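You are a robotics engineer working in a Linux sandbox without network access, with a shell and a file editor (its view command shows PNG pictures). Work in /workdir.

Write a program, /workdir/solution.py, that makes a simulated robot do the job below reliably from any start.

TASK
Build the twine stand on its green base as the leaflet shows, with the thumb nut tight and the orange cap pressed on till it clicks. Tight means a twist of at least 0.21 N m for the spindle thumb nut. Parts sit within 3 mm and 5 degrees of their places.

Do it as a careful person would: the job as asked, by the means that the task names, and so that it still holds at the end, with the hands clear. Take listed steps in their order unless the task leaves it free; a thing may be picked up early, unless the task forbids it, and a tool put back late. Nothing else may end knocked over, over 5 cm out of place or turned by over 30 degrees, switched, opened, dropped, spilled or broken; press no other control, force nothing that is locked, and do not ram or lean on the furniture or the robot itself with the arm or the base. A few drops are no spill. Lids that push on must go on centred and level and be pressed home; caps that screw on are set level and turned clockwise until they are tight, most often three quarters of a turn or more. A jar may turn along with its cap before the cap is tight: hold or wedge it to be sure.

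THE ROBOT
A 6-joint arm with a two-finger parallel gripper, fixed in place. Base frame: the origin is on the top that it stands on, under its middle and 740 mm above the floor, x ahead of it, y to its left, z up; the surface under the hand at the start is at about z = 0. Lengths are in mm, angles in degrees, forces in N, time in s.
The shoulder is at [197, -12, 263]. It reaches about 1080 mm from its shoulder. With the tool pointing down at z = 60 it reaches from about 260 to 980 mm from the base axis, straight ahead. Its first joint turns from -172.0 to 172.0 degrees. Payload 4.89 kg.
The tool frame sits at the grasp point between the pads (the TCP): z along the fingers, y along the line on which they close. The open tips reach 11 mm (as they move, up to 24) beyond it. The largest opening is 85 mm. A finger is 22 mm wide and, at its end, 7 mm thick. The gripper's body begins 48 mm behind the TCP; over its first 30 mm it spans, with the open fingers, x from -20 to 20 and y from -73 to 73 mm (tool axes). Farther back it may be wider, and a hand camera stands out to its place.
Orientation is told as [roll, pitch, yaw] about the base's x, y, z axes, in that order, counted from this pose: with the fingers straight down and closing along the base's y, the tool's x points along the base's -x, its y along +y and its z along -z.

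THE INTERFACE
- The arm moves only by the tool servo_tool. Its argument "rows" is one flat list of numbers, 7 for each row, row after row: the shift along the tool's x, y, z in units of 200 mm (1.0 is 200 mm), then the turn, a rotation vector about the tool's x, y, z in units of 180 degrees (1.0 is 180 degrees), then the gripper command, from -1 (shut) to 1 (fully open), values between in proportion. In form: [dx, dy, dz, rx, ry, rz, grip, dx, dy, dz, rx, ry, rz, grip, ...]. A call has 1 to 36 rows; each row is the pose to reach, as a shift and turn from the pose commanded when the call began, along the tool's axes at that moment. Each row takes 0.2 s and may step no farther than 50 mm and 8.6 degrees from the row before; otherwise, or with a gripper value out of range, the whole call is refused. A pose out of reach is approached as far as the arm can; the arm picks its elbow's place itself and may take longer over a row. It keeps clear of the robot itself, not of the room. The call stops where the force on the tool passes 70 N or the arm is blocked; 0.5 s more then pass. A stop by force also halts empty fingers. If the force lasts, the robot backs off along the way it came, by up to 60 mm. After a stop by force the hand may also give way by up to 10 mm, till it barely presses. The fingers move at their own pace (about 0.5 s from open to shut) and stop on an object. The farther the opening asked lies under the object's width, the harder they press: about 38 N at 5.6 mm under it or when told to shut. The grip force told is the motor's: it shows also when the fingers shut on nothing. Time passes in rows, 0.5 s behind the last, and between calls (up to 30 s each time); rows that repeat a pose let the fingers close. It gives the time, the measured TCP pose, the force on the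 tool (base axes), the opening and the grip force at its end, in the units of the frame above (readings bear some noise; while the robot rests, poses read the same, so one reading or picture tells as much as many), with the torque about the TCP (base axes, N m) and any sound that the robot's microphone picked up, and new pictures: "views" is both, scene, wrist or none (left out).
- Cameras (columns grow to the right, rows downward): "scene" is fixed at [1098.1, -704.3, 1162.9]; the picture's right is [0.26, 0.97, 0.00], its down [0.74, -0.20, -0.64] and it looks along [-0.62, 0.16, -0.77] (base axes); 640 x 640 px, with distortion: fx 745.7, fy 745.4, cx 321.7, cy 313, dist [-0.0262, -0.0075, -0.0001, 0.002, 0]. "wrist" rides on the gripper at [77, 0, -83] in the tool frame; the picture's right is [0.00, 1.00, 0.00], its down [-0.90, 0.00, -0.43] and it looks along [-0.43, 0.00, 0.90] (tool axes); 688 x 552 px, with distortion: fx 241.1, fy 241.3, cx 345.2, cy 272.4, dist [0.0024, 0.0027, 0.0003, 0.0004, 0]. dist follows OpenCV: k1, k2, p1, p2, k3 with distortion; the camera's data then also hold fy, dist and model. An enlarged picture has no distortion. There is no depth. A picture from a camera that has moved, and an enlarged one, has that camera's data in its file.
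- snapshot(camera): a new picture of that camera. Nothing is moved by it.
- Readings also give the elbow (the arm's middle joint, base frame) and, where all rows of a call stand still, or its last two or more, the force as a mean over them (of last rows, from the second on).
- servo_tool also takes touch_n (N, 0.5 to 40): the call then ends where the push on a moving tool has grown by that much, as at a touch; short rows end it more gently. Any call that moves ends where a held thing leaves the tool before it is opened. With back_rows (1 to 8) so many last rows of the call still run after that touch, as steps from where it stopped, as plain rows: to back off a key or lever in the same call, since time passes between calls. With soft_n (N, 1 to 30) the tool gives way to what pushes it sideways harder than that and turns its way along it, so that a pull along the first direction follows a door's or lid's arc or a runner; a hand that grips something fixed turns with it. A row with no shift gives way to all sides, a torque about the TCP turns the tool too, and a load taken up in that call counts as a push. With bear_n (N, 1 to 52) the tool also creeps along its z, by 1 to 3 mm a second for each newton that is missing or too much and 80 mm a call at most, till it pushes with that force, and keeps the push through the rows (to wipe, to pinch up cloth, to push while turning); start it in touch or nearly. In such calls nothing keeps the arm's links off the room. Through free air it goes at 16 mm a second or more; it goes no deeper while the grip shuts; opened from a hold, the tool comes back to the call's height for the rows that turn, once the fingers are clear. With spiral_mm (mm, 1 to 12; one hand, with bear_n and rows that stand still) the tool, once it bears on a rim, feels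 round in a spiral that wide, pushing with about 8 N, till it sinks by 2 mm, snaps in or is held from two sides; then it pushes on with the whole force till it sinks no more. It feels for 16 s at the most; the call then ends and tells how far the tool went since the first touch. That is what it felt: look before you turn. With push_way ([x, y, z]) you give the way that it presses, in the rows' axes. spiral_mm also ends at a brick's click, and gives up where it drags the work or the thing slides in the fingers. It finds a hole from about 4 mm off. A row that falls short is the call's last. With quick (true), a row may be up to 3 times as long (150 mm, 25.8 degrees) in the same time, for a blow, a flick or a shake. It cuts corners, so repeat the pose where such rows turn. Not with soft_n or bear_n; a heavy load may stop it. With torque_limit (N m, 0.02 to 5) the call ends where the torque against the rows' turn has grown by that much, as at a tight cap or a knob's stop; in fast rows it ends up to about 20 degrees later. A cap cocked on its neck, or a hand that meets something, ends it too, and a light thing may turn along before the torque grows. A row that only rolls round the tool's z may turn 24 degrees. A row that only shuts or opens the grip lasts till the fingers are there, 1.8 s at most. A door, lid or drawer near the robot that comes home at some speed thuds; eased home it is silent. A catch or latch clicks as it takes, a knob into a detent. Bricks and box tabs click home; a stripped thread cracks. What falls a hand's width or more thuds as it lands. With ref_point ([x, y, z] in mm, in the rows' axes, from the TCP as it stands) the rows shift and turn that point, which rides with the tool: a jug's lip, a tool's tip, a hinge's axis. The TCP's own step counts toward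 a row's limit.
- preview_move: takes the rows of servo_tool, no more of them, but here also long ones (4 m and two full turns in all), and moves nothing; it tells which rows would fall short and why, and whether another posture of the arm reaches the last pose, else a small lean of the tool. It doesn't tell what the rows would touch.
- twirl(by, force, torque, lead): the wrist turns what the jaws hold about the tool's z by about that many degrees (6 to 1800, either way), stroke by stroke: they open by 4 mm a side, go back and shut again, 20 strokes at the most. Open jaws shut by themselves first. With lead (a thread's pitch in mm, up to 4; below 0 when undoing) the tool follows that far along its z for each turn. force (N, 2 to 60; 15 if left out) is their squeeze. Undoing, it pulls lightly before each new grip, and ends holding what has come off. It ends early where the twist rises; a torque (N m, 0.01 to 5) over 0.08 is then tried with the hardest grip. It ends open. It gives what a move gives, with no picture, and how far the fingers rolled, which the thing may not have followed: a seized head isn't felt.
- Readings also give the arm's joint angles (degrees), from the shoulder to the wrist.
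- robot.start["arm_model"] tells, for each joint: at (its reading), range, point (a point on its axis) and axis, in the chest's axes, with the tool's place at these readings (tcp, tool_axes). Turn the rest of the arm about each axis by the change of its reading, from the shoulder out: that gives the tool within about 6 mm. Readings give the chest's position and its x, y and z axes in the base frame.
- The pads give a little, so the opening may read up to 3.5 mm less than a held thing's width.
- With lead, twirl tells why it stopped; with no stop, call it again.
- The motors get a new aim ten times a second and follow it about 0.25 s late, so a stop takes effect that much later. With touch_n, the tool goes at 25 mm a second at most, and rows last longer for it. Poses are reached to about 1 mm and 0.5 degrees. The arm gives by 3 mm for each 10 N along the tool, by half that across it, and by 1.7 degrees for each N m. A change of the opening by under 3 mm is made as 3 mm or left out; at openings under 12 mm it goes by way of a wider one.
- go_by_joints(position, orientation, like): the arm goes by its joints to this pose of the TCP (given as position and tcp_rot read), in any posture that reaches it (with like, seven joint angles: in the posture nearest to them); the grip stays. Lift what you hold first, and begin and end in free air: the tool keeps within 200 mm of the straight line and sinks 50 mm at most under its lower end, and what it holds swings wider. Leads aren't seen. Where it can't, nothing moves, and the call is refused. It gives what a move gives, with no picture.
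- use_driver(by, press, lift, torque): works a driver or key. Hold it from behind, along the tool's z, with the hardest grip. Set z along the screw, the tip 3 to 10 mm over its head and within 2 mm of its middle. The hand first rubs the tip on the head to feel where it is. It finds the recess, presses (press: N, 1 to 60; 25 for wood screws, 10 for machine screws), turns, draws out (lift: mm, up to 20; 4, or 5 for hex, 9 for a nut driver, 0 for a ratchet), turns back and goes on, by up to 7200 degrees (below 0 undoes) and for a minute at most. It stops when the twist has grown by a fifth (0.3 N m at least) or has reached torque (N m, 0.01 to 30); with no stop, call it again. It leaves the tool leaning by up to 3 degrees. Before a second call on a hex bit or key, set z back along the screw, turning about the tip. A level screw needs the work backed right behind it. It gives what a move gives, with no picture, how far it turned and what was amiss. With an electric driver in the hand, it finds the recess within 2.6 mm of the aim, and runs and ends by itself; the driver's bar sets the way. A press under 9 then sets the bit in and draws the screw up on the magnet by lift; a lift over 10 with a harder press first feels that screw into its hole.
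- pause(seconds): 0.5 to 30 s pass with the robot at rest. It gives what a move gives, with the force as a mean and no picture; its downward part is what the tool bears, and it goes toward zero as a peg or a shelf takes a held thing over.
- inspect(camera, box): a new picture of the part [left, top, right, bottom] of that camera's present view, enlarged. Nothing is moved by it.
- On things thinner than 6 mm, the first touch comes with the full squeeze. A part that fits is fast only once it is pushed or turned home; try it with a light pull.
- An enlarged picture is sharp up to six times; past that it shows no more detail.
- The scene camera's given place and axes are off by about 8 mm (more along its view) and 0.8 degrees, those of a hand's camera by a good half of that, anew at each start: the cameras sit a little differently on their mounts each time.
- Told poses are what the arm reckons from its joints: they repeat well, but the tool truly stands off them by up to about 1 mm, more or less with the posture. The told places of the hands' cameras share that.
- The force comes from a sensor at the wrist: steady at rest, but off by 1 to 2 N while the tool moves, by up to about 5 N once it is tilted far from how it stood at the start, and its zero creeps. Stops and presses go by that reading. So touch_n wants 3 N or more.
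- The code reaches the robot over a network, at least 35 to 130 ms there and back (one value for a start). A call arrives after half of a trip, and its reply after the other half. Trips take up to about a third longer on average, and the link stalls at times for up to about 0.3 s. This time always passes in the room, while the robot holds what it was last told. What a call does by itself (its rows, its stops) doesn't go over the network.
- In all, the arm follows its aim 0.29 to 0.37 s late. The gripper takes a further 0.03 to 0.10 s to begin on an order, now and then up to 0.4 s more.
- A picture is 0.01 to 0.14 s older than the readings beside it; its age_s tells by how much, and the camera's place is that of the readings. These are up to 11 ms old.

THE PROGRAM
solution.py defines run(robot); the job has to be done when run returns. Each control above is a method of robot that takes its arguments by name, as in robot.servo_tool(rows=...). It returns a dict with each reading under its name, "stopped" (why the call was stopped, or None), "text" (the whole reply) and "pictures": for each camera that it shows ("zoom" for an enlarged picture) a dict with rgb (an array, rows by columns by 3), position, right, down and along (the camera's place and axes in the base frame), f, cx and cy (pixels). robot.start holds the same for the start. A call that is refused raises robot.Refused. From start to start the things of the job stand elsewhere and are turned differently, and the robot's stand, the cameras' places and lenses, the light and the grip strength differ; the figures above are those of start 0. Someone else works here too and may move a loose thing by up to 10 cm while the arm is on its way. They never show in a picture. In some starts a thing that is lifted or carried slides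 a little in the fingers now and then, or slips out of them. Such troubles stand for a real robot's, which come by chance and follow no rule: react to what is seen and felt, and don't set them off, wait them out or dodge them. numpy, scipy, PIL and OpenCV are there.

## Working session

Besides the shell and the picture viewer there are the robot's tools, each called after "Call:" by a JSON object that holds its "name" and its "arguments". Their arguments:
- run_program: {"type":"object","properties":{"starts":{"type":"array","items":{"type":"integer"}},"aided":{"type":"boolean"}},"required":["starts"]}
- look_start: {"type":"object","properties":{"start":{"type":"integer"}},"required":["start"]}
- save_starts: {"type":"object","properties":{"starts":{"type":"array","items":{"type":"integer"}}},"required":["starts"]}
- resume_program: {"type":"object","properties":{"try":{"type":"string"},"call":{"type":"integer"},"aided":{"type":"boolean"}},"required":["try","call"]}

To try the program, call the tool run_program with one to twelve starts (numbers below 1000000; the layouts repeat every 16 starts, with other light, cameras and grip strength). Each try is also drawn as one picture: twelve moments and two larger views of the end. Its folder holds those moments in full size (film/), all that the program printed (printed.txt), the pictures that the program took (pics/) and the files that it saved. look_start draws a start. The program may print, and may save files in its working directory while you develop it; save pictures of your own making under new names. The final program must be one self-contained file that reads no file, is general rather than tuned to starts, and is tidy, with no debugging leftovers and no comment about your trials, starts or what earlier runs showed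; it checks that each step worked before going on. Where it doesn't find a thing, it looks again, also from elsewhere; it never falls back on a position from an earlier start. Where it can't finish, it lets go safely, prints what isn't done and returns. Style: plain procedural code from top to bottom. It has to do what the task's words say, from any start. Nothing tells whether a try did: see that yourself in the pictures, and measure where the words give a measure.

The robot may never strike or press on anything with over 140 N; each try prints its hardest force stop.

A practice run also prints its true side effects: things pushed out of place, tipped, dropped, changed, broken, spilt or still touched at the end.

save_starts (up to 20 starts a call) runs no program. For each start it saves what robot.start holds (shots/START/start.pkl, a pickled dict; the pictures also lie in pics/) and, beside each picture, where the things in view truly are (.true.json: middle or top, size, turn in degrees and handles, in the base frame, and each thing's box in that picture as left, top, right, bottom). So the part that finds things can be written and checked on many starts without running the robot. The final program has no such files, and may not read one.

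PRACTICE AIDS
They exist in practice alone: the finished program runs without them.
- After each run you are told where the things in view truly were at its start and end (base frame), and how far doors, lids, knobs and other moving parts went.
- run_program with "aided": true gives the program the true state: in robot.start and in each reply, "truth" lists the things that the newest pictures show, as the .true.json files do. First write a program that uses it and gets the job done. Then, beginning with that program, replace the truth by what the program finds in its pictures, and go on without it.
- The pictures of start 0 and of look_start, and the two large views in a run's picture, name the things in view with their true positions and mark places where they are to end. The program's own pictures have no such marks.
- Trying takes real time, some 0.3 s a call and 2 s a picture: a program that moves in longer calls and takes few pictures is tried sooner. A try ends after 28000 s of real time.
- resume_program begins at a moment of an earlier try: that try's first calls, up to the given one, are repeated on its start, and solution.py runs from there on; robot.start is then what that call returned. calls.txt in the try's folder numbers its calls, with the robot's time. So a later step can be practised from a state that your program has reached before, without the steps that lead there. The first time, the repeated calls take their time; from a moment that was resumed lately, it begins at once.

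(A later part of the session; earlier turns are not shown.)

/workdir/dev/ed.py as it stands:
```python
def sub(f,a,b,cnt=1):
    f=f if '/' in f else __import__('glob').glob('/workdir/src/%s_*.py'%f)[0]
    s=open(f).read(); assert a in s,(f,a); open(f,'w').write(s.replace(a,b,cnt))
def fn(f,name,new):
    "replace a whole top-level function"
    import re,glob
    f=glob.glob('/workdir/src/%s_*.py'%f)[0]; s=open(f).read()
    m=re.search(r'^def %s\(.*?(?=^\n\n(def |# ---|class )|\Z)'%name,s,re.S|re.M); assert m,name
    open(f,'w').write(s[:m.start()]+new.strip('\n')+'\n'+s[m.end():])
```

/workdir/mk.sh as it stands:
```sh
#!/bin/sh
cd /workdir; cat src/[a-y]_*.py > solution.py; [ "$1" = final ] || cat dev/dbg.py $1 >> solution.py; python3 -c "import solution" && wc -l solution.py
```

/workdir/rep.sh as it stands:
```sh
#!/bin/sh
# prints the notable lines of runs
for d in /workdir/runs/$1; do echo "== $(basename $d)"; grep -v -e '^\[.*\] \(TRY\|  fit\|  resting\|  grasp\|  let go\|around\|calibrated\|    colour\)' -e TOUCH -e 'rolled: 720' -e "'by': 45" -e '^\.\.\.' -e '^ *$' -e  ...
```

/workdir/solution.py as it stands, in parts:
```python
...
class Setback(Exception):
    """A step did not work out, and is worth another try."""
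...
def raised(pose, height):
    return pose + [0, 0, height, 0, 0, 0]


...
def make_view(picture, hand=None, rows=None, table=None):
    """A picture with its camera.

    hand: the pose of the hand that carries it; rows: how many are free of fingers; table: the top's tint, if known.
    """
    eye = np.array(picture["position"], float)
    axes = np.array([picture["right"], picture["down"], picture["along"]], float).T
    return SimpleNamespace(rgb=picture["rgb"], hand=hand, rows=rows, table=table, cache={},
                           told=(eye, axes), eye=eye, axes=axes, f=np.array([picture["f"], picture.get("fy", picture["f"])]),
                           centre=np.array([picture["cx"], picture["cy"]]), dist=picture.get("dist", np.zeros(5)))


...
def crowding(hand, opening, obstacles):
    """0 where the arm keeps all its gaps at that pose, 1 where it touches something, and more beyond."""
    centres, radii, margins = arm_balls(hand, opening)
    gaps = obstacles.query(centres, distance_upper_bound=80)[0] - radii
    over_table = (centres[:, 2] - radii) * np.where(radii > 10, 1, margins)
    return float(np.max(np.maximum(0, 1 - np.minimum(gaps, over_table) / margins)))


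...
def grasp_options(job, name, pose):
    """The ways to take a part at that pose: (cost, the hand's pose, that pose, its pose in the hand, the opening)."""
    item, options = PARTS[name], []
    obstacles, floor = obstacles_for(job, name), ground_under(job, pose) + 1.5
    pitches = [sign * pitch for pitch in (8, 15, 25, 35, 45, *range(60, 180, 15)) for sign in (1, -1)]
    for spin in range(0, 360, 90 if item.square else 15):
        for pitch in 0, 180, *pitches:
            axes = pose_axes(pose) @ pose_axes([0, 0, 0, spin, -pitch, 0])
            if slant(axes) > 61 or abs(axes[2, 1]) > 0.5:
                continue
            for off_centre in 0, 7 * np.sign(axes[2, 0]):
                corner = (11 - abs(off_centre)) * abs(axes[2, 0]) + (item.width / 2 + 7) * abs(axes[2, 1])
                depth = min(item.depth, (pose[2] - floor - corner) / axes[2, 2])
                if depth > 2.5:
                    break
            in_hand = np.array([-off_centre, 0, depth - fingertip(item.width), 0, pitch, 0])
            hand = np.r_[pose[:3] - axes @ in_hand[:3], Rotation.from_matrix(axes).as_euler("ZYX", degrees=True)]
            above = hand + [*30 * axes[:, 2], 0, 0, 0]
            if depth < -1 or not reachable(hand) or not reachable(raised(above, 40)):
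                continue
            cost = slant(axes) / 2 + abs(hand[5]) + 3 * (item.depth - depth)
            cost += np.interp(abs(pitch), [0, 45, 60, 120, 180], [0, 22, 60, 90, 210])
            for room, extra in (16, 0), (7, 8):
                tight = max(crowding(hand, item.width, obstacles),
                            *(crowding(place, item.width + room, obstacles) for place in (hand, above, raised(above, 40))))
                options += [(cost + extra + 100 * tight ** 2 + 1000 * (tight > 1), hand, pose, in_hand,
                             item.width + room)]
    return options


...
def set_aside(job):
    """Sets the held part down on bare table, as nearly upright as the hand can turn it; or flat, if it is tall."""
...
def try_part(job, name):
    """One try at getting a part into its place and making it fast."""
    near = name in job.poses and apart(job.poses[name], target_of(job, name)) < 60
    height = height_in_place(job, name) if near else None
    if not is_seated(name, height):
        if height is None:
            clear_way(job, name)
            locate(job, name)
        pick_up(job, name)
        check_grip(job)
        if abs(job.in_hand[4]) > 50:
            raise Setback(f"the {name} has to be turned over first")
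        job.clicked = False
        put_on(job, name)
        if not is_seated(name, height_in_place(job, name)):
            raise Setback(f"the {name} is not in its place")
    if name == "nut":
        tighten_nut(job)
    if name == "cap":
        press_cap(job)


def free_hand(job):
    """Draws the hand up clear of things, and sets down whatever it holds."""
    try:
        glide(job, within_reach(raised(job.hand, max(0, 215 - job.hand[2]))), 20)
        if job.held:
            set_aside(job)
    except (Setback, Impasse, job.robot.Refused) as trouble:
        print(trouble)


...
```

View /workdir/pics/s.png

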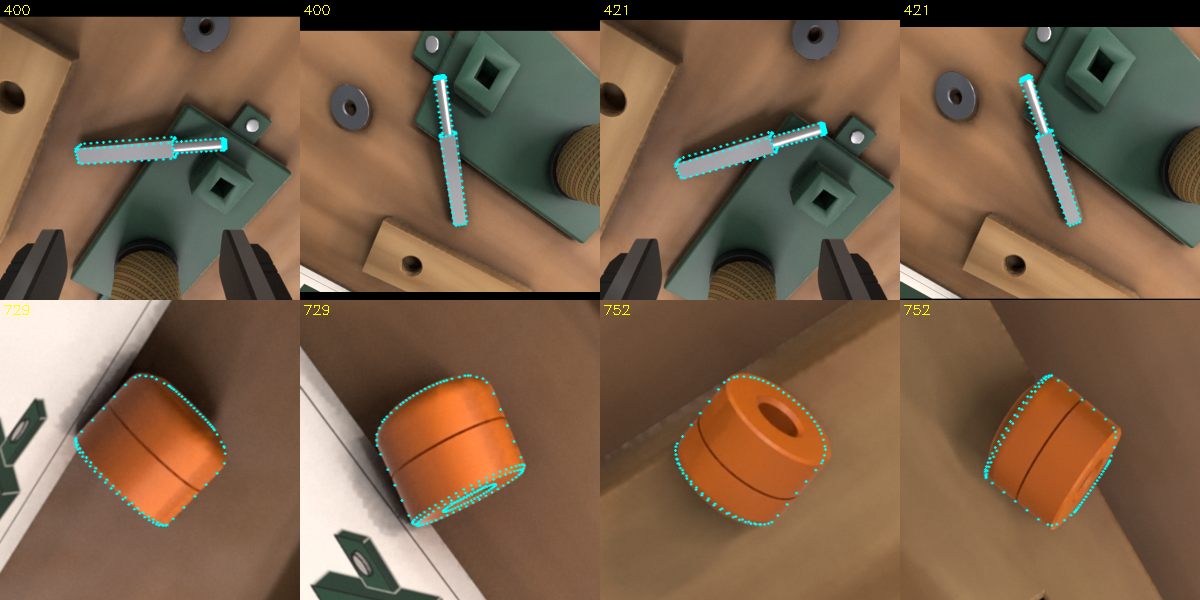

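```bash
cd /workdir && cat > /tmp/e.py <<'E'
exec(open('/workdir/dev/ed.py').read())
sub('g','''        if abs(job.in_hand[4]) > 50:
            raise Setback(f"the {name} has to be turned over first")''','''        # The cap sits so low over the weight that slanted fingertips would be in its way.
        if abs(job.in_hand[4]) > (16 if name == "cap" else 50):
            raise Setback(f"the {name} has to be stood up and gripped anew")''')
sub('d','''    return SimpleNamespace(rgb=picture["rgb"], hand=hand, rows=rows, table=table, cache={},
                           told=(eye, axes), eye=eye, axes=axes, f=np.array([picture["f"], picture.get("fy", picture["f"])]),
''','''    return SimpleNamespace(rgb=picture["rgb"], hand=hand, rows=rows, table=table, cache={}, told=(eye, axes),
                           eye=eye, axes=axes, f=np.array([picture["f"], picture.get("fy", picture["f"])]),
''')
sub('g','''                tight = max(crowding(hand, item.width, obstacles),
                            *(crowding(place, item.width + room, obstacles) for place in (hand, above, raised(above, 40))))
''','''                tight = max(crowding(place, item.width + room, obstacles) for place in (hand, above, raised(above, 40)))
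                tight = max(tight, crowding(hand, item.width, obstacles))
''')
sub('g','''        if job.held:
            set_aside(job)
''','''        if job.held:
            set_aside(job)
''')
E
python3 /tmp/e.py; sed -i 's/turned over first/gripped anew/' rep.sh; ./mk.sh final; awk 'length>120{print FILENAME": "FNR": "length}' solution.py; python3 -m pyflakes solution.py 2>&1 | head; grep twirl runs/025_start10[01]/printed.txt | cut -c28-330; grep -h twirl runs/025_*/printed.txt runs/028_*/printed.txt | grep "'by': 45" | sed 's/.*| //' | cut -c1-150 | sed 's/[0-9]\+\(\.[0-9]\+\)\?/N/g' | sort | uniq -c
```

```text
1212 solution.py
python3.13: No module named pyflakes
xt:    call 206 twirl {'by': 720, 'lead': 1.25, 'torque': 0.25} [295.6, -560.4, 145.9] F [0.0, -0.5, -0.2] w 44.0 | fingers rolled: 720.0; strokes: 6
xt:    call 207 twirl {'by': 720, 'lead': 1.25, 'torque': 0.25} [295.7, -560.2, 142.7] F [0.1, -0.2, -0.2] w 44.4 | fingers rolled: 720.0; strokes: 6
xt:    call 208 twirl {'by': 720, 'lead': 1.25, 'torque': 0.25} [295.9, -560.1, 139.6] F [0.0, -0.6, -0.1] w 44.4 | fingers rolled: 720.0; strokes: 6
xt:    call 209 twirl {'by': 720, 'lead': 1.25, 'torque': 0.25} [295.7, -560.1, 139.9] F [0.1, -0.4, -0.1] w 44.0 | fingers rolled: 1.0; strokes: 2; stopped: the twist at the wrist rose to the torque asked for
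xt:    call 210 twirl {'by': 45, 'lead': 1.25, 'torque': 0.3} [295.6, -560.3, 140.1] F [0.0, -0.5, -0.3] w 44.4 | fingers rolled: 0.0; strokes: 2; stopped: the twist at the wrist rose to the torque asked for
xt:    call 208 twirl {'by': 720, 'lead': 1.25, 'torque': 0.25} [704.3, -187.9, 146.0] F [0.4, -0.1, 0.0] w 44.9 | fingers rolled: 720.0; strokes: 6
xt:    call 209 twirl {'by': 720, 'lead': 1.25, 'torque': 0.25} [704.3, -188.0, 142.8] F [0.2, -0.4, 0.0] w 44.9 | fingers rolled: 720.0; strokes: 6
xt:    call 210 twirl {'by': 720, 'lead': 1.25, 'torque': 0.25} [704.4, -188.1, 139.9] F [0.3, -0.1, 0.0] w 44.4 | fingers rolled: 720.0; strokes: 6
xt:    call 211 twirl {'by': 720, 'lead': 1.25, 'torque': 0.25} [704.3, -188.6, 140.6] F [0.4, -0.4, 0.1] w 44.4 | fingers rolled: 8.0; strokes: 2; stopped: the twist at the wrist rose to the torque asked for
xt:    call 212 twirl {'by': 45, 'lead': 1.25, 'torque': 0.3} [704.4, -188.7, 140.8] F [0.4, 0.0, 0.0] w 44.4 | fingers rolled: 0.0; strokes: 2; stopped: the twist at the wrist rose to the torque asked for
      2 fingers rolled: N; strokes: N
     16 fingers rolled: N; strokes: N; stopped: the twist at the wrist rose to the torque asked for
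```

```bash
cd /workdir && for f in runs/025_*/printed.txt runs/028_*/printed.txt runs/026_*/printed.txt; do if grep "'by': 45" $f | grep -qv "rose to"; then echo $f; grep -E "twirl|let go nut" $f | sed -e 's/  */ /g' | cut -c1-220; fi; done; grep -h "'by': 720" runs/02[568]_*/printed.txt | sed 's/.*| //' | sed 's/[0-9]\+\(\.[0-9]\+\)\?/N/g' | sort | uniq -c;  grep -h "'by': 45" runs/02[568]_*/printed.txt | sed 's/.*| //' | cut -c1-40 | sort | uniq -c
```

```text
runs/028_start118/printed.txt
[335 568s] let go nut [ 704.64 -187.32 120.6 ] F [ 0.4 -0.1 -0.9] gf 24.3
 call 348 twirl {'by': 720, 'lead': 1.25, 'torque': 0.25} [704.2, -187.7, 145.0] F [0.2, -0.2, 0.1] w 44.5 | fingers rolled: 720.0; strokes: 6
 call 349 twirl {'by': 720, 'lead': 1.25, 'torque': 0.25} [704.0, -187.7, 141.7] F [0.4, 0.0, 0.2] w 44.5 | fingers rolled: 720.0; strokes: 6
 call 350 twirl {'by': 720, 'lead': 1.25, 'torque': 0.25} [704.2, -188.1, 138.7] F [0.5, 0.2, 0.3] w 44.5 | fingers rolled: 720.0; strokes: 6
 call 351 twirl {'by': 720, 'lead': 1.25, 'torque': 0.25} [704.3, -187.8, 138.2] F [0.2, 0.2, -0.1] w 44.8 | fingers rolled: 151.0; strokes: 4; stopped: the twist at the wrist rose to the torque asked for
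 call 352 twirl {'by': 45, 'lead': 1.25, 'torque': 0.3} [704.0, -187.9, 138.2] F [0.1, 0.2, -0.3] w 44.1 | fingers rolled: 45.0; strokes: 1
runs/028_start120/printed.txt
[306 468s] let go nut [ 704.61 -187.48 117.7 ] F [1.2 0.7 0. ] gf 19.9
 call 319 twirl {'by': 720, 'lead': 1.25, 'torque': 0.25} [704.4, -187.7, 146.9] F [0.2, 1.0, 0.0] w 45.4 | fingers rolled: 720.0; strokes: 6
 call 320 twirl {'by': 720, 'lead': 1.25, 'torque': 0.25} [704.4, -187.8, 144.2] F [0.2, 0.6, 0.3] w 45.4 | fingers rolled: 720.0; strokes: 6
 call 321 twirl {'by': 720, 'lead': 1.25, 'torque': 0.25} [703.7, -187.9, 143.0] F [0.1, 0.5, 0.2] w 45.7 | fingers rolled: 720.0; strokes: 6
 call 322 twirl {'by': 720, 'lead': 1.25, 'torque': 0.25} [703.8, -187.7, 143.3] F [0.1, 1.3, 0.8] w 44.6 | fingers rolled: 0.0; strokes: 2; stopped: the twist at the wrist rose to the torque asked for
 call 323 twirl {'by': 45, 'lead': 1.25, 'torque': 0.3} [704.1, -187.5, 143.7] F [0.2, 0.6, 0.2] w 45.4 | fingers rolled: 45.0; strokes: 1
     66 fingers rolled: N; strokes: N
     22 fingers rolled: N; strokes: N; stopped: the twist at the wrist rose to the torque asked for
     16 fingers rolled: 0.0; strokes: 2; stopped
      2 fingers rolled: 1.0; strokes: 2; stopped
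      1 fingers rolled: 25.0; strokes: 2; stoppe
      1 fingers rolled: 31.0; strokes: 2; stoppe
      2 fingers rolled: 45.0; strokes: 1
```

```bash
cd /workdir && ls && cat mk.sh && wc -l src/*.py && ls runs | tail -20
```

```text
dev
mk.sh
mont.py
pics
rep.sh
runs
shots
solution.py
src
src_v1
start0
#!/bin/sh
cd /workdir; cat src/[a-y]_*.py > solution.py; [ "$1" = final ] || cat dev/dbg.py $1 >> solution.py; python3 -c "import solution" && wc -l solution.py
   25 src/a_head.py
  112 src/b_shapes.py
   63 src/c_parts.py
  223 src/d_vision.py
  245 src/e_arm.py
  201 src/f_find.py
  343 src/g_work.py
 1212 total
025_start105
025_start106
025_start107
025_start108
025_start109
025_start110
025_start111
026_start112
026_start113
026_start114
026_start115
026_start119
026_start123
027_start112
028_start116
028_start117
028_start118
028_start120
028_start121
028_start122
```

```bash
cd /workdir && cat src/g_work.py
```

```text
# ---------------------------------------------------------------- picking up

def grasp_options(job, name, pose):
    """The ways to take a part at that pose: (cost, the hand's pose, that pose, its pose in the hand, the opening)."""
    item, options = PARTS[name], []
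    obstacles, floor = obstacles_for(job, name), ground_under(job, pose) + 1.5
    pitches = [sign * pitch for pitch in (8, 15, 25, 35, 45, *range(60, 180, 15)) for sign in (1, -1)]
    for spin in range(0, 360, 90 if item.square else 15):
        for pitch in 0, 180, *pitches:
            axes = pose_axes(pose) @ pose_axes([0, 0, 0, spin, -pitch, 0])
            if slant(axes) > 61 or abs(axes[2, 1]) > 0.5:
                continue
            for off_centre in 0, 7 * np.sign(axes[2, 0]):
                corner = (11 - abs(off_centre)) * abs(axes[2, 0]) + (item.width / 2 + 7) * abs(axes[2, 1])
                depth = min(item.depth, (pose[2] - floor - corner) / axes[2, 2])
                if depth > 2.5:
                    break
            in_hand = np.array([-off_centre, 0, depth - fingertip(item.width), 0, pitch, 0])
            hand = np.r_[pose[:3] - axes @ in_hand[:3], Rotation.from_matrix(axes).as_euler("ZYX", degrees=True)]
            above = hand + [*30 * axes[:, 2], 0, 0, 0]
            if depth < -1 or not reachable(hand) or not reachable(raised(above, 40)):
                continue
            cost = slant(axes) / 2 + abs(hand[5]) + 3 * (item.depth - depth)
            cost += np.interp(abs(pitch), [0, 45, 60, 120, 180], [0, 22, 60, 90, 210])
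            for room, extra in (16, 0), (7, 8):
                tight = max(crowding(place, item.width + room, obstacles) for place in (hand, above, raised(above, 40)))
                tight = max(tight, crowding(hand, item.width, obstacles))
                options += [(cost + extra + 100 * tight ** 2 + 1000 * (tight > 1), hand, pose, in_hand,
                             item.width + room)]
    return options


def drag_clear(job, name):
    """Draws a part that cannot be gripped where it lies towards the open, with the shut fingertips on its top."""
    points, obstacles, options = placed(PARTS[name].model.cloud, job.poses[name]), obstacles_for(job, name), []
    top = points[points[:, 2] > points[:, 2].max() - 2].mean(0)
    walls = cKDTree(obstacles.data[obstacles.data[:, 2] > points[:, 2].min() + 3, :2])
    way = max((35 * heading(yaw) for yaw in range(0, 360, 15)),
              key=lambda way: sum(walls.query((points[::10] + k * way)[:, :2])[0].min() for k in (0.3, 0.6, 1)))
    corners = np.array([(x, y, -fingertip(0)) for x in (-11, 11) for y in (-7, 7)])
    for yaw in range(0, 360, 15):
        for lean in range(-50, 51, 10):
            for turn in (yaw, lean, 0), (yaw, 0, lean):
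                tips = placed(corners, np.array([0, 0, 0, *turn]))
                hand = np.r_[top + 5 * UP - tips[tips[:, 2] < tips[:, 2].min() + 0.1].mean(0), turn]
                above = hand + [*30 * pose_axes(hand)[:, 2], 0, 0, 0]
                way_through = raised(above, 40), above, raised(hand, -5), hand + [*way, 0, 0, 0]
                if all(reachable(place) for place in way_through):
                    tight = max(crowding(place, 0, obstacles) for place in way_through)
                    options += [(abs(lean) / 5 + 100 * tight ** 2, hand, above)]
    job.opening = 0
    _, hand, above = first_passable(job, options)
    travel(job, above)
    glide(job, hand, 5, touch_n=4)
    shift(job, -14 * UP, 1, touch_n=4)
    shift(job, way, 3, touch_n=15)
    shift(job, 30 * pose_axes(hand)[:, 2])
    job.poses[name] = job.poses[name] + [*way, 0, 0, 0]


def pick_up(job, name):
    """Grips a part where it was just seen, and lifts it."""
    item, pose = PARTS[name], job.poses[name]
    options = grasp_options(job, name, pose)
    if item.reversible and slant(pose_axes(pose)) > 30:
        options += grasp_options(job, name, np.r_[placed(2 * item.middle, pose), pose[3:] + [0, 180, 0]])
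    cost, hand, pose, in_hand, job.opening = first_passable(job, options)
    axis, top = pose_axes(hand)[:, 2], placed(item.model.cloud, pose)[:, 2].max()
    if top < 72 and (cost > 1000 or job.misses >= 2):
        job.misses = 0
        drag_clear(job, name)
        raise Setback(f"the {name} had to be drawn into the open first")
    travel(job, within_reach(hand + [*30 * axis + max(top - pose[2] + item.depth - 10, 0) * UP, 0, 0, 0]))
    view = close_view(job, placed(item.middle, pose), 25 + 0.6 * item.size)
    seen, match = fit([view], item.model, pose, [1, 1, 0, 0, 0, 0], (3, 2))
    if match < 0.36 or apart(seen, pose) > 5:
        raise Setback(f"the {name} is no longer where it was")
    hand[:2] += seen[:2] - pose[:2]
    job.misses += 1
    glide(job, hand + [*30 * axis, 0, 0, 0], 20)
    glide(job, hand, 5, touch_n=6)
    if np.linalg.norm(job.hand[:3] - hand[:3]) > 3:
        shift(job, 40 * axis)
        raise Setback(f"the fingers met something beside the {name}")
    set_jaws(job, item.width - 10)
    if abs(job.width - item.width) > 2.5:
        set_jaws(job, item.width + 16)
        shift(job, 40 * axis)
        raise Setback(f"the fingers missed the {name}")
    in_hand[:3] = (seen[:3] - job.hand[:3]) @ pose_axes(job.hand) * [1, 0, 1]
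    job.held, job.in_hand, job.gripped, job.misses = name, in_hand, job.width, 0
    job.lifted.add(name)
    del job.poses[name]
    glide(job, within_reach(raised(job.hand, 35)), 7)
    if slant(pose_axes(hand)) > 20:
        glide(job, within_reach(job.hand + [*30 * axis, 0, 0, 0]), 10)


def check_grip(job):
    """Sees how the held part sits in the fingers now: as before, or sunk, or turned too, or slid any way."""
    item, axes = PARTS[job.held], pose_axes(job.hand)
    view = close_view(job, placed(placed(item.middle, job.in_hand), job.hand), 12 + 0.55 * item.size)
    view.eye, view.axes = (view.eye - job.hand[:3]) @ axes, axes.T @ view.axes
    pose, match = fit([view], item.model, job.in_hand, [0.3, 0.3, 0, 0, 0.5 * item.square, 0], (4, 2.5))
    for along, turn in (0, 0), (0, 5), (4, 5):
        slid, better = fit([view], item.model, job.in_hand, [along, 0.3, 4, 0, turn, 0], (6, 4, 2.5))
        # A slide along the line of sight hardly shows, so it takes stronger evidence.
        if better > match + 0.05 + 0.015 * abs((slid - pose)[:3] @ unit(pose[:3] - view.eye)):
            pose, match = slid, better
    job.in_hand = pose * [1, 0, 1, 1, 1, 1]


# ---------------------------------------------------------------- putting down

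def hand_for(job, foot, yaw):
    """The hand's pose that stands the held part upright with its foot at that place."""
    hand = np.array([0, 0, 0, yaw, -job.in_hand[4], 0])
    hand[:3] = foot + PARTS[job.held].grip * UP - pose_axes(hand) @ job.in_hand[:3]
    return hand


def foot_of(job):
    return placed(placed(-PARTS[job.held].grip * UP, job.in_hand), job.hand)


def let_go(job, pose):
    """Opens the fingers and draws them back from the held part, which is left at that pose."""
    name, job.held = job.held, None
    job.poses[name] = pose
    set_jaws(job, PARTS[name].width + 12)
    shift(job, 25 * pose_axes(job.hand)[:, 2])


def set_aside(job):
    """Sets the held part down on bare table, as nearly upright as the hand can turn it; or flat, if it is tall."""
    item, (places, room), options = PARTS[job.held], job.bare, []
    room = np.minimum(room, obstacles_for(job).query(places + 10 * UP)[0])
    awkward = np.abs(np.linalg.norm((places - SHOULDER)[:, :2], axis=1) - 600)
    merit = np.minimum(room, 110) - (np.linalg.norm(places - job.base[:3], axis=1) + awkward) / 10
    aim = -job.in_hand[4]
    if abs(aim) > 50 and item.height > item.width:
        aim -= 90 * np.sign(aim)
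    for pitch in {float(np.clip(aim, -limit, limit)) for limit in (35, 45, 55)}:
        for yaw in range(0, 360, 30):
            points = placed(placed(item.model.cloud, job.in_hand), np.array([0, 0, 0, yaw, pitch, 0]))
            lowest = [*points.mean(0)[:2], points[:, 2].min()]
            options += [(abs(aim - pitch) - merit[k], np.r_[places[k] - lowest, yaw, pitch, 0])
                        for k in np.argsort(-merit)[:40:4]]
    hand = best_pose(job, options)
    travel(job, raised(hand, 50))
    glide(job, raised(hand, -2), 2, touch_n=3)
    let_go(job, upright([*placed(placed(item.middle, job.in_hand), job.hand)[:2], item.grip]))


def target_of(job, name):
    """The top of what a part goes on or into."""
    pin = PARTS[name].pin
    if pin == "post":
        return placed([0, 0, PARTS["post"].height - PARTS["post"].grip], job.poses["post"])
    return placed(TIP_AT if pin == "spindle" else SOCKET_AT, job.base)


def carry_to(job, foot, yaw):
    """Carries the held part to stand with its foot at that place, and corrects for any slide on the way."""
    travel(job, hand_for(job, foot, yaw))
    for _ in range(3):
        check_grip(job)
        error = np.linalg.norm(foot_of(job) - foot) + abs(job.hand[4] + job.in_hand[4])
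        glide(job, hand_for(job, foot, yaw), 10)
        if error < 2.5:
            break


def thread_on(job, top, yaw):
    """Starts the held part on the pin or into the socket whose top that is, by feel if need be."""
    for width in 4, 6, 8:
        carry_to(job, top + 15 * UP, yaw)
        shift(job, (top[2] + 3 - foot_of(job)[2]) * UP, 4, touch_n=5)
        shift(job, -10 * UP, 1, touch_n=5)
        if foot_of(job)[2] > top[2] - 4:
            down = [float(value) for value in -UP @ pose_axes(job.hand) @ DOWN]
            follow(job, [job.hand] * 2, bear_n=5, spiral_mm=width, push_way=down)
        if foot_of(job)[2] < top[2] - 4:
            return
        shift(job, 10 * UP)
    raise Setback(f"the {job.held} would not go on")


def put_on(job, name):
    """Puts the held part on its pin, or into the socket, and lowers it as far as it goes or the hand has room."""
    item, top = PARTS[name], target_of(job, name)
    deepest = np.array([*top[:2], max(item.seat, top[2] - 40)])
    hands = [hand_for(job, deepest, job.base[3] + turn) for turn in range(0, 360, 90 if item.square else 15)]
    thread_on(job, top, best_pose(job, [(abs(posture(hand).roll) / 50, hand) for hand in hands
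                                        if reachable(raised(hand, top[2] + 15 - deepest[2]))])[3])
    obstacles, drop, most = obstacles_for(job), 0, foot_of(job)[2] - item.seat - 1.5
    limit = max(0.8, crowding(job.hand, job.width, obstacles))
    while drop < most and crowding(raised(job.hand, -drop - 1), job.width, obstacles) <= limit:
        drop += 1
    if not shift(job, -drop * UP, 2, touch_n=8, soft_n=2):
        shift(job, 3 * UP)
    let_go(job, upright([*top[:2], item.seat + item.grip], job.base[3]))


# ---------------------------------------------------------------- checking and finishing

def height_in_place(job, name):
    """Looks at a part on its pin from two sides: how far it stands above its seat, or None if it isn't there."""
    item, top, views = PARTS[name], target_of(job, name), []
    seated = upright([*top[:2], item.seat + item.grip], job.base[3])
    for side in range(2):
        go_look(job, top, 175, 0, quarter_turn(job) if side else None)
        views += [close_view(job, placed(item.middle, seated), 20 + 0.6 * item.size)]
    sway = 0.7 * item.square
    pose, match = fit(views, item.model, seated, [0.7, 0.7, 3, 0, sway, sway], (5, 3.5, 2.5))
    if match < 0.32 or apart(pose, top) > 4 or colour_match(views, item, pose) < 0.12:
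        return None
    job.poses[name] = pose
    return pose[2] - seated[2]


def is_seated(name, height):
    """Whether a part at that height over its seat is in place; the nut may be anywhere down its thread."""
    return height is not None and -3 - NUT_RUN * (name == "nut") < height < 3


def tighten_nut(job):
    """Runs the nut down its thread and makes it tight."""
    item = PARTS["nut"]
    job.opening = item.width + 14
    place = [*job.base[:2], job.poses["nut"][2] + fingertip(item.width) - 3]
    hands = [upright(place, yaw) for yaw in range(0, 360, 15)]
    hand = best_pose(job, [(abs(posture(hand).roll), hand) for hand in hands], "nut")
    travel(job, raised(hand, 25))
    glide(job, hand, 5, touch_n=6)
    tight = False
    for _ in range(5):
        tight = tight or "rose to the torque" in note(job, job.robot.twirl(by=720, lead=1.25, torque=0.25))["text"]
    note(job, job.robot.twirl(by=45, lead=1.25, torque=0.3))
    shift(job, 30 * UP)
    height = height_in_place(job, "nut")
    if not tight or height is None or abs(height + NUT_RUN) > 2.5:
        raise Setback("the nut is not tight yet")


def press_cap(job):
    """Presses the cap home with the shut fingertips."""
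    item, pose = PARTS["cap"], job.poses["cap"]
    job.opening = 0
    place = [*pose[:2], pose[2] + item.height - item.grip + fingertip(0) + 6]
    travel(job, best_pose(job, [(0, upright(place, yaw)) for yaw in range(0, 360, 15)]))
    free = job.force[2]
    shift(job, -12 * UP, 1, touch_n=3)
    for _ in range(20):
        if job.force[2] - free < (15 if job.clicked else 35):
            follow(job, [raised(job.hand, -1)] * 3)
    shift(job, 30 * UP)
    if not job.clicked or not is_seated("cap", height_in_place(job, "cap")):
        raise Setback("the cap has not clicked home")


def clear_way(job, name):
    """Moves aside any loose part that lies where this one goes."""
    for other in loose_things(job)[1:]:
        room = (PARTS[name].width + PARTS[other].width) / 2 + 8
        if other != name and other in job.poses and apart(job.poses[other], target_of(job, name)) < room:
            locate(job, other)
            pick_up(job, other)
            set_aside(job)


def try_part(job, name):
    """One try at getting a part into its place and making it fast."""
    near = name in job.poses and apart(job.poses[name], target_of(job, name)) < 60
    height = height_in_place(job, name) if near else None
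    if not is_seated(name, height):
        if height is None:
            clear_way(job, name)
            locate(job, name)
        pick_up(job, name)
        check_grip(job)
        # The cap sits so low over the weight that slanted fingertips would be in its way.
        if abs(job.in_hand[4]) > (16 if name == "cap" else 50):
            raise Setback(f"the {name} has to be stood up and gripped anew")
        job.clicked = False
        put_on(job, name)
        if not is_seated(name, height_in_place(job, name)):
            raise Setback(f"the {name} is not in its place")
    if name == "nut":
        tighten_nut(job)
    if name == "cap":
        press_cap(job)


def free_hand(job):
    """Draws the hand up clear of things, and sets down whatever it holds."""
    try:
        glide(job, within_reach(raised(job.hand, max(0, 215 - job.hand[2]))), 20)
        if job.held:
            set_aside(job)
    except (Setback, Impasse, job.robot.Refused) as trouble:
        print(trouble)


def install(job, name):
    for _ in range(12):
        try:
            if not job.held:
                try_part(job, name)
                return
        except Setback as setback:
            print(setback)
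        free_hand(job)
    raise Impasse(f"the {name} could not be fitted")


def start_job(robot):
    """All that is known about the robot and the table."""
    job = SimpleNamespace(robot=robot, opening=85, mount=np.zeros(6), table=None, base=None, leaflets=[], poses={},
                          clutter=np.zeros((0, 3)), bare=None, false_leads={}, held=None, in_hand=None, gripped=0,
                          misses=0, stops=0, clicked=False, lifted=set(), done=[])
    note(job, robot.start)
    job.lens, axes = make_view(robot.start["pictures"]["wrist"]), pose_axes(job.hand)
    job.lens.eye, job.lens.axes = (job.lens.eye - job.hand[:3]) @ axes, axes.T @ job.lens.axes
    return job


def run(robot):
    job = start_job(robot)
    try:
        find_base(job)
        look_around(job)
        sight_base(job)
        for name in PARTS:
            install(job, name)
            job.done += [name]
    except (Setback, Impasse, robot.Refused) as trouble:
        print(trouble)
    free_hand(job)
    left = [name for name in PARTS if name not in job.done]
    print("Not fitted: " + ", ".join(left) if left else "The twine stand is built.")
```

```bash
cd /workdir && cat dev/lg.py | head -60; ls runs/028_start118 runs/028_start120; grep -n -i twirl runs/028_start118/calls.txt runs/028_start120/calls.txt | head -20
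```

```text
import sys,glob,pickle,cv2,numpy as np
from types import SimpleNamespace
exec(''.join(open(f).read() for f in sorted(glob.glob('/workdir/src/[a-y]_*.py'))))
np.set_printoptions(precision=2,suppress=True,linewidth=200)
def view(d):
    d=dict(d); png=d.pop('png'); return SimpleNamespace(rgb=cv2.imdecode(np.frombuffer(png,'u1'),1),cache={},**{'table':None,**d})
def entries(pat,*who):
    for f in sorted(glob.glob('/workdir/runs/%s/log.pkl'%pat)):
        for e in pickle.load(open(f,'rb')):
            if e['who'] in who:
                e['run']=f.split('/')[-2]; e['views']=[view(v) for v in e['views']]; yield e
def tile(v,model,p,text,size=300,zoom=.75):
    im = np.clip(v.rgb.astype('f4') * 130 / np.median(v.rgb.max(2)), 0, 255).astype('u1')
    pt, _ = outline(model, pose_axes(p).T @ (v.eye - p[:3])); uv = project(v, placed(pt, p))
    c = (uv.min(0) + uv.max(0)) / 2; h = (uv.max(0) - uv.min(0)).max() * zoom
    k = size / (2 * h); M = np.array([[k, 0, size / 2 - k * c[0]], [0, k, size / 2 - k * c[1]]])
    im = cv2.warpAffine(im, M, (size, size), flags=cv2.INTER_AREA)
    for q in uv @ M[:, :2].T + M[:, 2]: cv2.circle(im, (int(q[0] * 16), int(q[1] * 16)), 12, (0, 255, 255), -1, cv2.LINE_AA, 4)
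    cv2.putText(im, text, (3, 14), 0, .45, (255, 255, 0), 1); return im
def sheet(T,out,cols=4):
    T=list(T)
    while len(T)%cols: T.append(0*T[0])
    cv2.imwrite(out,np.vstack([np.hstack(T[i:i+cols]) for i in range(0,len(T),cols)])[...,::-1])
runs/028_start118:
calls.txt
film
film.png
fits.png
log.pkl
pics
printed.txt
solution.py
states.pkl

runs/028_start120:
calls.txt
film
film.png
fits.png
log.pkl
pics
printed.txt
solution.py
states.pkl
runs/028_start118/calls.txt:348:348 637.0 s twirl
runs/028_start118/calls.txt:349:349 690.4 s twirl
runs/028_start118/calls.txt:350:350 743.9 s twirl
runs/028_start118/calls.txt:351:351 769.1 s twirl
runs/028_start118/calls.txt:352:352 776.1 s twirl
runs/028_start120/calls.txt:319:319 537.5 s twirl
runs/028_start120/calls.txt:320:320 591.0 s twirl
runs/028_start120/calls.txt:321:321 644.3 s twirl
runs/028_start120/calls.txt:322:322 656.5 s twirl
runs/028_start120/calls.txt:323:323 663.9 s twirl
```

```bash
cd /workdir && cat src/a_head.py src/c_parts.py src/e_arm.py
```

```text
"""Builds the twine stand: finds each part with the hand camera, sets it in its place and checks it there.

Lengths are in mm and angles in degrees. A pose is [x, y, z, yaw, pitch, roll]. The hand's pose has its origin at
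the TCP, its z from the fingers up to the wrist, and the camera on its -x side.
"""
from types import SimpleNamespace

import cv2
import numpy as np
from scipy.optimize import least_squares
from scipy.spatial import cKDTree
from scipy.spatial.transform import Rotation

UP = np.array([0.0, 0.0, 1.0])
DOWN = np.diag([-1.0, 1.0, -1.0])
SHOULDER = np.array([60.0, 0.0, 263.0])


class Setback(Exception):
    """A step did not work out, and is worth another try."""


class Impasse(Exception):
    """The job cannot go on."""


def part(bodies, colour, width, grip, depth, tilts, pin, seat):
    """A part, with its origin at the point where it is gripped, grip above its foot.

    width: across the jaws; depth: how far the fingertips go past that point; tilts: the ways it can lie;
    pin: what it goes on; seat: the height of its foot when it is in place.
    """
    for solid in bodies:
        solid.at = solid.at - grip * UP
    model = shape(*bodies)
    height = float(model.edges[:, 0, 2].max()) + grip
    return SimpleNamespace(model=model, patch=(colour, min(grip + 4, 50), width), square=bodies[0].sides == 4,
                           width=width, height=height, middle=(height / 2 - grip) * UP, size=max(width, height),
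                           reversible=len(bodies) == 1 and 180 not in tilts,
                           grip=grip, depth=depth, tilts=tilts, pin=pin, seat=seat)


# Colours as the function colours() tells them: their middles and how far they stray.
WOOD = (0, -0.02, 0), (0.09, 0.19, 9)
GREEN = (-0.52, -0.41, -0.2), (0.24, 0.17, 0.9)
BEECH = (-0.1, 0, 0.1), (0.055, 0.12, 0.6)
TWINE = (-0.17, -0.02, 0.2), (0.075, 0.15, 0.8)
GREY = (0.07, -0.36, -0.4), (0.12, 0.13, 0.65)
STEEL = (0.05, -0.34, 0.2), (0.12, 0.13, 0.6)
WHITE = (0.03, -0.28, 0.65), (0.12, 0.13, 0.6)
RED = (1.05, 0.25, -0.5), (0.55, 0.35, 9)
BRASS = (-0.75, 0.35, 0), (0.4, 0.3, 9)
ORANGE = (-0.08, 0.45, 0), (0.35, 0.25, 9)

PARTS = {
    "carrier": part([ring((27.9, 0), (27.9, 9.6), (9.7, 9.6), (9.7, 15.5), (7.5, 21))],
                    GREY, 56, 5, 3.5, (0, 90, 157, 180), "spindle", 14),
    "spool": part([body([(10, 0), (25, 1.5), (27, 7), (27, 67), (24.2, 72.7), (12.5, 73.2), (12.5, 73.8),
                         (10, 73.8)])], TWINE, 53.5, 60, 14, (0, 90), "spindle", 23.6),
    "cone": part([ring((7.5, 0), (9.7, 5.5), (9.7, 11.4), (18.9, 11.4), (18.9, 23))],
                 RED, 37.8, 17, 5, (0, 46, 90, 180), "spindle", 87),
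    "nut": part([ring((8.9, 0), (8.9, 4.7), (14.7, 4.7), (14.4, 16))],
                BRASS, 29.3, 10, 5, (0, 90, 180), "spindle", 117),
    "post": part([box(12, 12, 0, 75), body([(0, 75), (4, 75), (4, 108.8), (3, 110), (0, 110)])],
                 STEEL, 12, 64, 12, (0, 90), "socket", 14),
    "pulley": part([ring((17.1, 0), (17.1, 4), (12, 7), (17.1, 10), (17.1, 14))],
                   WHITE, 34, 7, 5.5, (0, 90), "post", 89),
    "weight": part([ring((14.8, 0), (14.8, 11))], GREY, 29.6, 5.5, 4, (0, 90), "post", 103),
    "cap": part([body([(5.1, 0), (10.3, 0), (10.9, 0.6), (10.9, 14.5), (10.3, 15.9), (8.8, 17.1), (5.8, 18), (0, 18),
                       (0, 9), (4.3, 9), (4.3, 0.8)])], ORANGE, 22, 8, 5.5, (0, 90, 98, 180), "post", 116),
}
NUT_RUN = 7  # how far the nut runs down its thread from where it first sits

# The base's origin lies on the table under the spindle; its x points away from the socket.
SOCKET_AT, TIP_AT = np.array([-102.0, 0, 34]), np.array([0.0, 0, 128])
BASE = shape(box(186, 96, 0, 14, -40), box(23, 24, 0, 4, 64.5), box(23, 24, 0, 4, -144.5),
             body([(6.4, 14), (16, 14), (16, 34), (6.4, 34)], 4, at=(-102, 0, 0)))
SOCKET = shape(body([(6.3, -20), (16.2, -20), (16.2, 0), (7.6, 0), (6.3, -0.6)], 4))
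SPINDLE = shape(body([(0, 14), (4, 14), (4, 128), (0, 128)], 12))
SPINDLE_TIP = shape(body([(0, -26), (4, -26), (4, -2.2), (3, 0), (0, 0)]))
BLOCK = shape(box(170, 56, 0, 26))
BASE_PATCH, BLOCK_PATCH, LYING_POST_PATCH = (GREEN, 12, 186, 96), (BEECH, 24, 170, 56), (STEEL, 10, 100, 12)
POST_IN_BLOCK = np.array([50.0, 0, 6])
# A leaflet's board, as points: it rises from its front edge, which runs along y, and leans back towards -x.
LEAFLET = np.array([(-z * 0.577 - back, y, z)
                    for z in range(0, 270, 8) for y in range(-216, 217, 8) for back in (0, 30)])
BEHIND_LEAFLET = np.array([(-x, y, 0) for x in range(20, 300, 20) for y in range(-220, 221, 20)])


# ---------------------------------------------------------------- the arm's shape and reach

def fingertip(opening):
    """How far the fingertips reach past the TCP."""
    return float(np.interp(opening, [0, 20, 40, 60, 85], [24.2, 24.3, 22.8, 19.3, 11]))


def posture(hand):
    """The arm at that pose.

    swing, roll: its first and last joints' angles; stretch: from the shoulder to the forearm's end; elbow: how far
    that is ahead of the shoulder; links: points along the wrist and the forearm.
    """
    axes = pose_axes(hand)
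    wrist = hand[:3] + 242 * axes[:, 2]
    swing = bearing(wrist - SHOULDER) - np.degrees(np.arcsin(134 / max(apart(wrist, SHOULDER), 134)))
    side = heading(swing + 90)
    ahead = unit(np.cross(side, axes[:, 2]))
    bend = wrist - 100 * ahead
    end = bend - 134 * side
    stretch, back = np.linalg.norm(SHOULDER - end), unit(SHOULDER - end)
    cosine = np.clip((392 ** 2 + stretch ** 2 - 425 ** 2) / (2 * 392 * stretch), -1, 1)
    forearm = cosine * back + np.sqrt(1 - cosine ** 2) * np.cross(side, back)
    links = [wrist, wrist - 50 * ahead, bend, bend - 67 * side, *(end + d * forearm for d in range(0, 400, 65))]
    roll = np.degrees(np.arctan2(axes[:, 1] @ ahead, axes[:, 0] @ ahead))
    elbow = (links[-1] - SHOULDER) @ heading(swing)
    return SimpleNamespace(swing=swing, roll=roll, stretch=stretch, elbow=elbow, links=np.array(links))


def reachable(hand):
    """Whether the arm can take that pose with its elbow off the wall behind it and its forearm off the table."""
    arm = posture(hand)
    return 160 < arm.stretch < 808 and abs(arm.roll) < 168 and arm.elbow > -95 and arm.links[:, 2].min() > 95


def within_reach(hand):
    """The pose, drawn in towards the arm's foot or moved out from it as far as need be."""
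    hand, outward = hand.copy(), unit(hand[:2] - SHOULDER[:2])
    while posture(hand).stretch > 808 and apart(hand, SHOULDER) > 400:
        hand[:2] -= 2 * outward
    while (posture(hand).stretch < 200 or posture(hand).elbow < -70) and apart(hand, SHOULDER) < 600:
        hand[:2] += 2 * outward
    return hand


def unwound(hand):
    """The same pose, with the yaw counted so that the last joint stays within its range."""
    arm = posture(hand)
    return hand + [0, 0, 0, 360 * np.round((arm.swing - arm.roll - hand[3]) / 360), 0, 0]


def arm_balls(hand, opening):
    """Balls that cover the hand and the lower arm: their centres, their radii, and the gaps they should keep."""
    face, tip = opening / 2, -fingertip(opening)
    finger = [(x, face + 3.5, tip + z, 3.5, 5) for x in (-7.5, 0, 7.5) for z in (3.5, 10)]
    finger += [(x, face + y, tip + z, r, 7) for x in (-5, 5) for y, z, r in ((5, 20, 6), (6, 31, 7), (12, 45, 11))]
    finger += [(0, face + 18, tip + 56, 15, 8), (0, face / 2 + 30, tip + 78, 20, 8), (0, 22, 68, 20, 8)]
    balls = finger + [(x, -y, *rest) for x, y, *rest in finger] + [(0, 0, z, 42, 10) for z in (92, 130, 170, 205)]
    balls = np.array(balls + [(0, 0, 68, 20, 6), (36, 0, 115, 30, 10), (-48, 0, 110, 24, 10), (-80, 0, 100, 34, 10)])
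    links = posture(hand).links
    return (np.vstack([placed(balls[:, :3], hand), links]), np.r_[balls[:, 3], np.full(len(links), 52)],
            np.r_[balls[:, 4], np.full(len(links), 25)])


def crowding(hand, opening, obstacles):
    """0 where the arm keeps all its gaps at that pose, 1 where it touches something, and more beyond."""
    centres, radii, margins = arm_balls(hand, opening)
    gaps = obstacles.query(centres, distance_upper_bound=80)[0] - radii
    over_table = (centres[:, 2] - radii) * np.where(radii > 10, 1, margins)
    return float(np.max(np.maximum(0, 1 - np.minimum(gaps, over_table) / margins)))


def load_crowding(job, hand, obstacles):
    """The same for the part in the hand, if there is one."""
    if not job.held:
        return 0.0
    points = placed(placed(PARTS[job.held].model.edges[::4, 0], job.in_hand), hand)
    return float(1 - min(obstacles.query(points, distance_upper_bound=20)[0].min(), 20) / 20)


def model_of(name):
    return BLOCK if name == "block" else PARTS[name].model


def known_things(job, without=None):
    """Points that fill everything known to stand on the table, but for the part of that name."""
    clouds = [placed(BASE.cloud, job.base), placed(SPINDLE.cloud, job.base)]
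    clouds += [placed(LEAFLET, pose) for pose in job.leaflets]
    clouds += [placed(model_of(name).cloud, pose) for name, pose in job.poses.items() if name != without]
    return np.vstack(clouds)


def obstacles_for(job, without=None):
    return cKDTree(np.vstack([known_things(job, without), job.clutter]), balanced_tree=False)


# ---------------------------------------------------------------- moving and looking

def note(job, reply):
    """Takes in a reply's readings, and notices a click, or a part that has shifted in the fingers or left them."""
    job.reply, job.width = reply, reply["width"]
    job.hand = unwound(np.array([*reply["position"], *reply["tcp_rot"][::-1]], float))
    job.force = np.array(reply.get("mean force", reply["force"]), float)
    job.clicked |= "snap" in reply["text"] or "click" in reply["text"]
    if job.held and (job.width < job.gripped - 2.5 or "left the tool" in reply["text"]):
        name, job.gripped = job.held, job.width
        if job.width > job.opening + 2:
            raise Setback(f"the {name} has shifted in the fingers")
        job.held = None
        job.poses[name] = upright([*placed(job.in_hand[:3], job.hand)[:2], PARTS[name].grip])
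        raise Setback(f"the {name} slipped out of the fingers")
    return reply


def steps_to(start, end, step=45):
    count = int(np.ceil(max(1, np.linalg.norm(end[:3] - start[:3]) / step, np.abs(end - start)[3:].sum() / 8)))
    return [start + (end - start) * k / count for k in range(1, count + 1)]


def rows_for(job, start, route):
    """Poses as the rows of a call that begins at start."""
    tool, rows = pose_axes(start) @ DOWN, []
    for pose in route:
        turn = Rotation.from_matrix(tool.T @ pose_axes(pose) @ DOWN).as_rotvec()
        rows += [*(pose[:3] - start[:3]) @ tool / 200, *turn / np.pi, job.opening / 42.5 - 1]
    return [float(value) for value in rows]


def follow(job, route, **options):
    """Moves the hand through these poses. False where the move was stopped or fell short."""
    for first in range(0, len(route), 36):
        rows = rows_for(job, route[first - 1] if first else job.hand, route[first:first + 36])
        reply = note(job, job.robot.servo_tool(rows=rows, **options))
        if reply["stopped"] or "out of reach" in reply["text"]:
            return False
    return True


def glide(job, hand, step=45, **options):
    return follow(job, steps_to(job.hand, unwound(hand), step) + ([] if options else [unwound(hand)]), **options)


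def shift(job, vector, step=10, **options):
    return glide(job, job.hand + [*vector, 0, 0, 0], step, **options)


def set_jaws(job, opening):
    job.opening = min(opening, 85)
    follow(job, [job.hand])


def route_to(job, hand):
    """The way up, across and down to a pose, at the lowest level where it is clear."""
    hand, obstacles, routes = unwound(hand), obstacles_for(job), []
    for level in 175, 215, 255, 305:
        high = [within_reach(np.r_[end[:2], max(end[2], level), end[3:]]) for end in (job.hand, hand)]
        tight = max(max(crowding(pose, job.opening, obstacles), load_crowding(job, pose, obstacles))
                    for pose in steps_to(*high, 20))
        routes += [(tight, level, steps_to(job.hand, high[0]) + steps_to(*high) + steps_to(high[1], hand))]
        if tight < 0.3:
            break
    return min(routes)[2]


def passable(job, hand):
    """Whether the arm can get to a pose without meeting its own body or the end of a joint."""
    if not reachable(hand):
        return False
    route = route_to(job, hand)
    rows = rows_for(job, job.hand, route[::-1][::len(route) // 37 + 1][::-1])
    return "every row is in reach" in job.robot.preview_move(rows=rows)["text"]


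def first_passable(job, options):
    """Of (cost, hand pose, ...) options, the cheapest that the arm can get to, counting in its wrist's turn."""
    for option in sorted(options, key=lambda option: option[0] + abs(unwound(option[1])[3] - job.hand[3]) / 100)[:40]:
        if passable(job, option[1]):
            return option
    raise Setback("a place is out of the arm's reach")


def best_pose(job, options, without=None):
    """Of (cost, hand pose) options, the best pose once its crowding is counted in."""
    obstacles = obstacles_for(job, without)
    return first_passable(job, [(cost + 100 * crowding(hand, job.opening, obstacles) ** 2, hand)
                                for cost, hand in options if reachable(hand)])[1]


def travel(job, hand):
    if not follow(job, route_to(job, hand) + [unwound(hand)]) or np.linalg.norm(job.hand[:3] - hand[:3]) > 8:
        job.stops += bool(job.reply["stopped"])
        raise (Setback if job.stops < 3 else Impasse)("the arm was held up on its way")


def swing_out(job, hand):
    """From wherever the arm starts to a high pose, with the wrist going round the arm's foot."""
    ends = []
    for pose in job.hand, unwound(hand):
        swing, wrist = posture(pose).swing, pose[:3] + 242 * pose_axes(pose)[:, 2] - SHOULDER
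        ends += [np.r_[swing, wrist @ heading(swing), wrist[2], pose[3:]]]
    route = []
    for way in np.linspace(*ends, 37)[1:]:
        wrist = SHOULDER + way[1] * heading(way[0]) + 134 * heading(way[0] + 90) + way[2] * UP
        pose = np.r_[wrist - 242 * pose_axes(way)[:, 2], way[3:]]
        route += steps_to(route[-1] if route else job.hand, pose)
    follow(job, route)


def wide_view(job):
    view = remount(make_view(job.robot.snapshot(camera="wrist")["pictures"]["wrist"], job.hand, 290), job.mount)
    colours(view)
    job.table = view.table
    return view


def close_view(job, point, radius):
    """An enlarged picture of the ball of that radius round a point."""
    lens, axes = job.lens, pose_axes(job.hand)
    eye = job.hand[:3] + axes @ (lens.eye + job.mount[:3])
    camera = SimpleNamespace(eye=eye, axes=axes @ lens.axes, f=lens.f, centre=lens.centre, dist=lens.dist)
    size = np.array(lens.rgb.shape[1::-1])
    half = size * np.clip(lens.f[0] * radius / max((point - eye) @ camera.axes[:, 2], 1) / size[1], 1 / 12, 0.45)
    middle = np.clip(project(camera, point), half, size - half)
    reply = job.robot.inspect(camera="wrist", box=[int(value) for value in (*middle - half, *middle + half)])
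    return remount(make_view(reply["pictures"]["zoom"], job.hand, table=job.table), job.mount)


def go_look(job, point, height, ahead, yaw=None):
    """Brings the TCP to that height, and about that far past a point: at 77 the camera is straight over it."""
    options = []
    for turn in range(-180, 180, 20):
        for extra in 0, 60:
            hand = upright([*point[:2], height], turn + (job.hand[3] if yaw is None else yaw))
            hand[:3] += (ahead + extra) * heading(hand[3])
            cost = extra + apart(hand, within_reach(hand)) / 4 + abs(turn) / 4 * (yaw is not None)
            options += [(cost, within_reach(hand))]
    travel(job, best_pose(job, options))
    if job.opening < 60:
        set_jaws(job, 60)


def quarter_turn(job):
    """The hand's yaw after a quarter turn towards the middle of its range."""
    return job.hand[3] + (90 if posture(job.hand).roll > 0 else -90)
```

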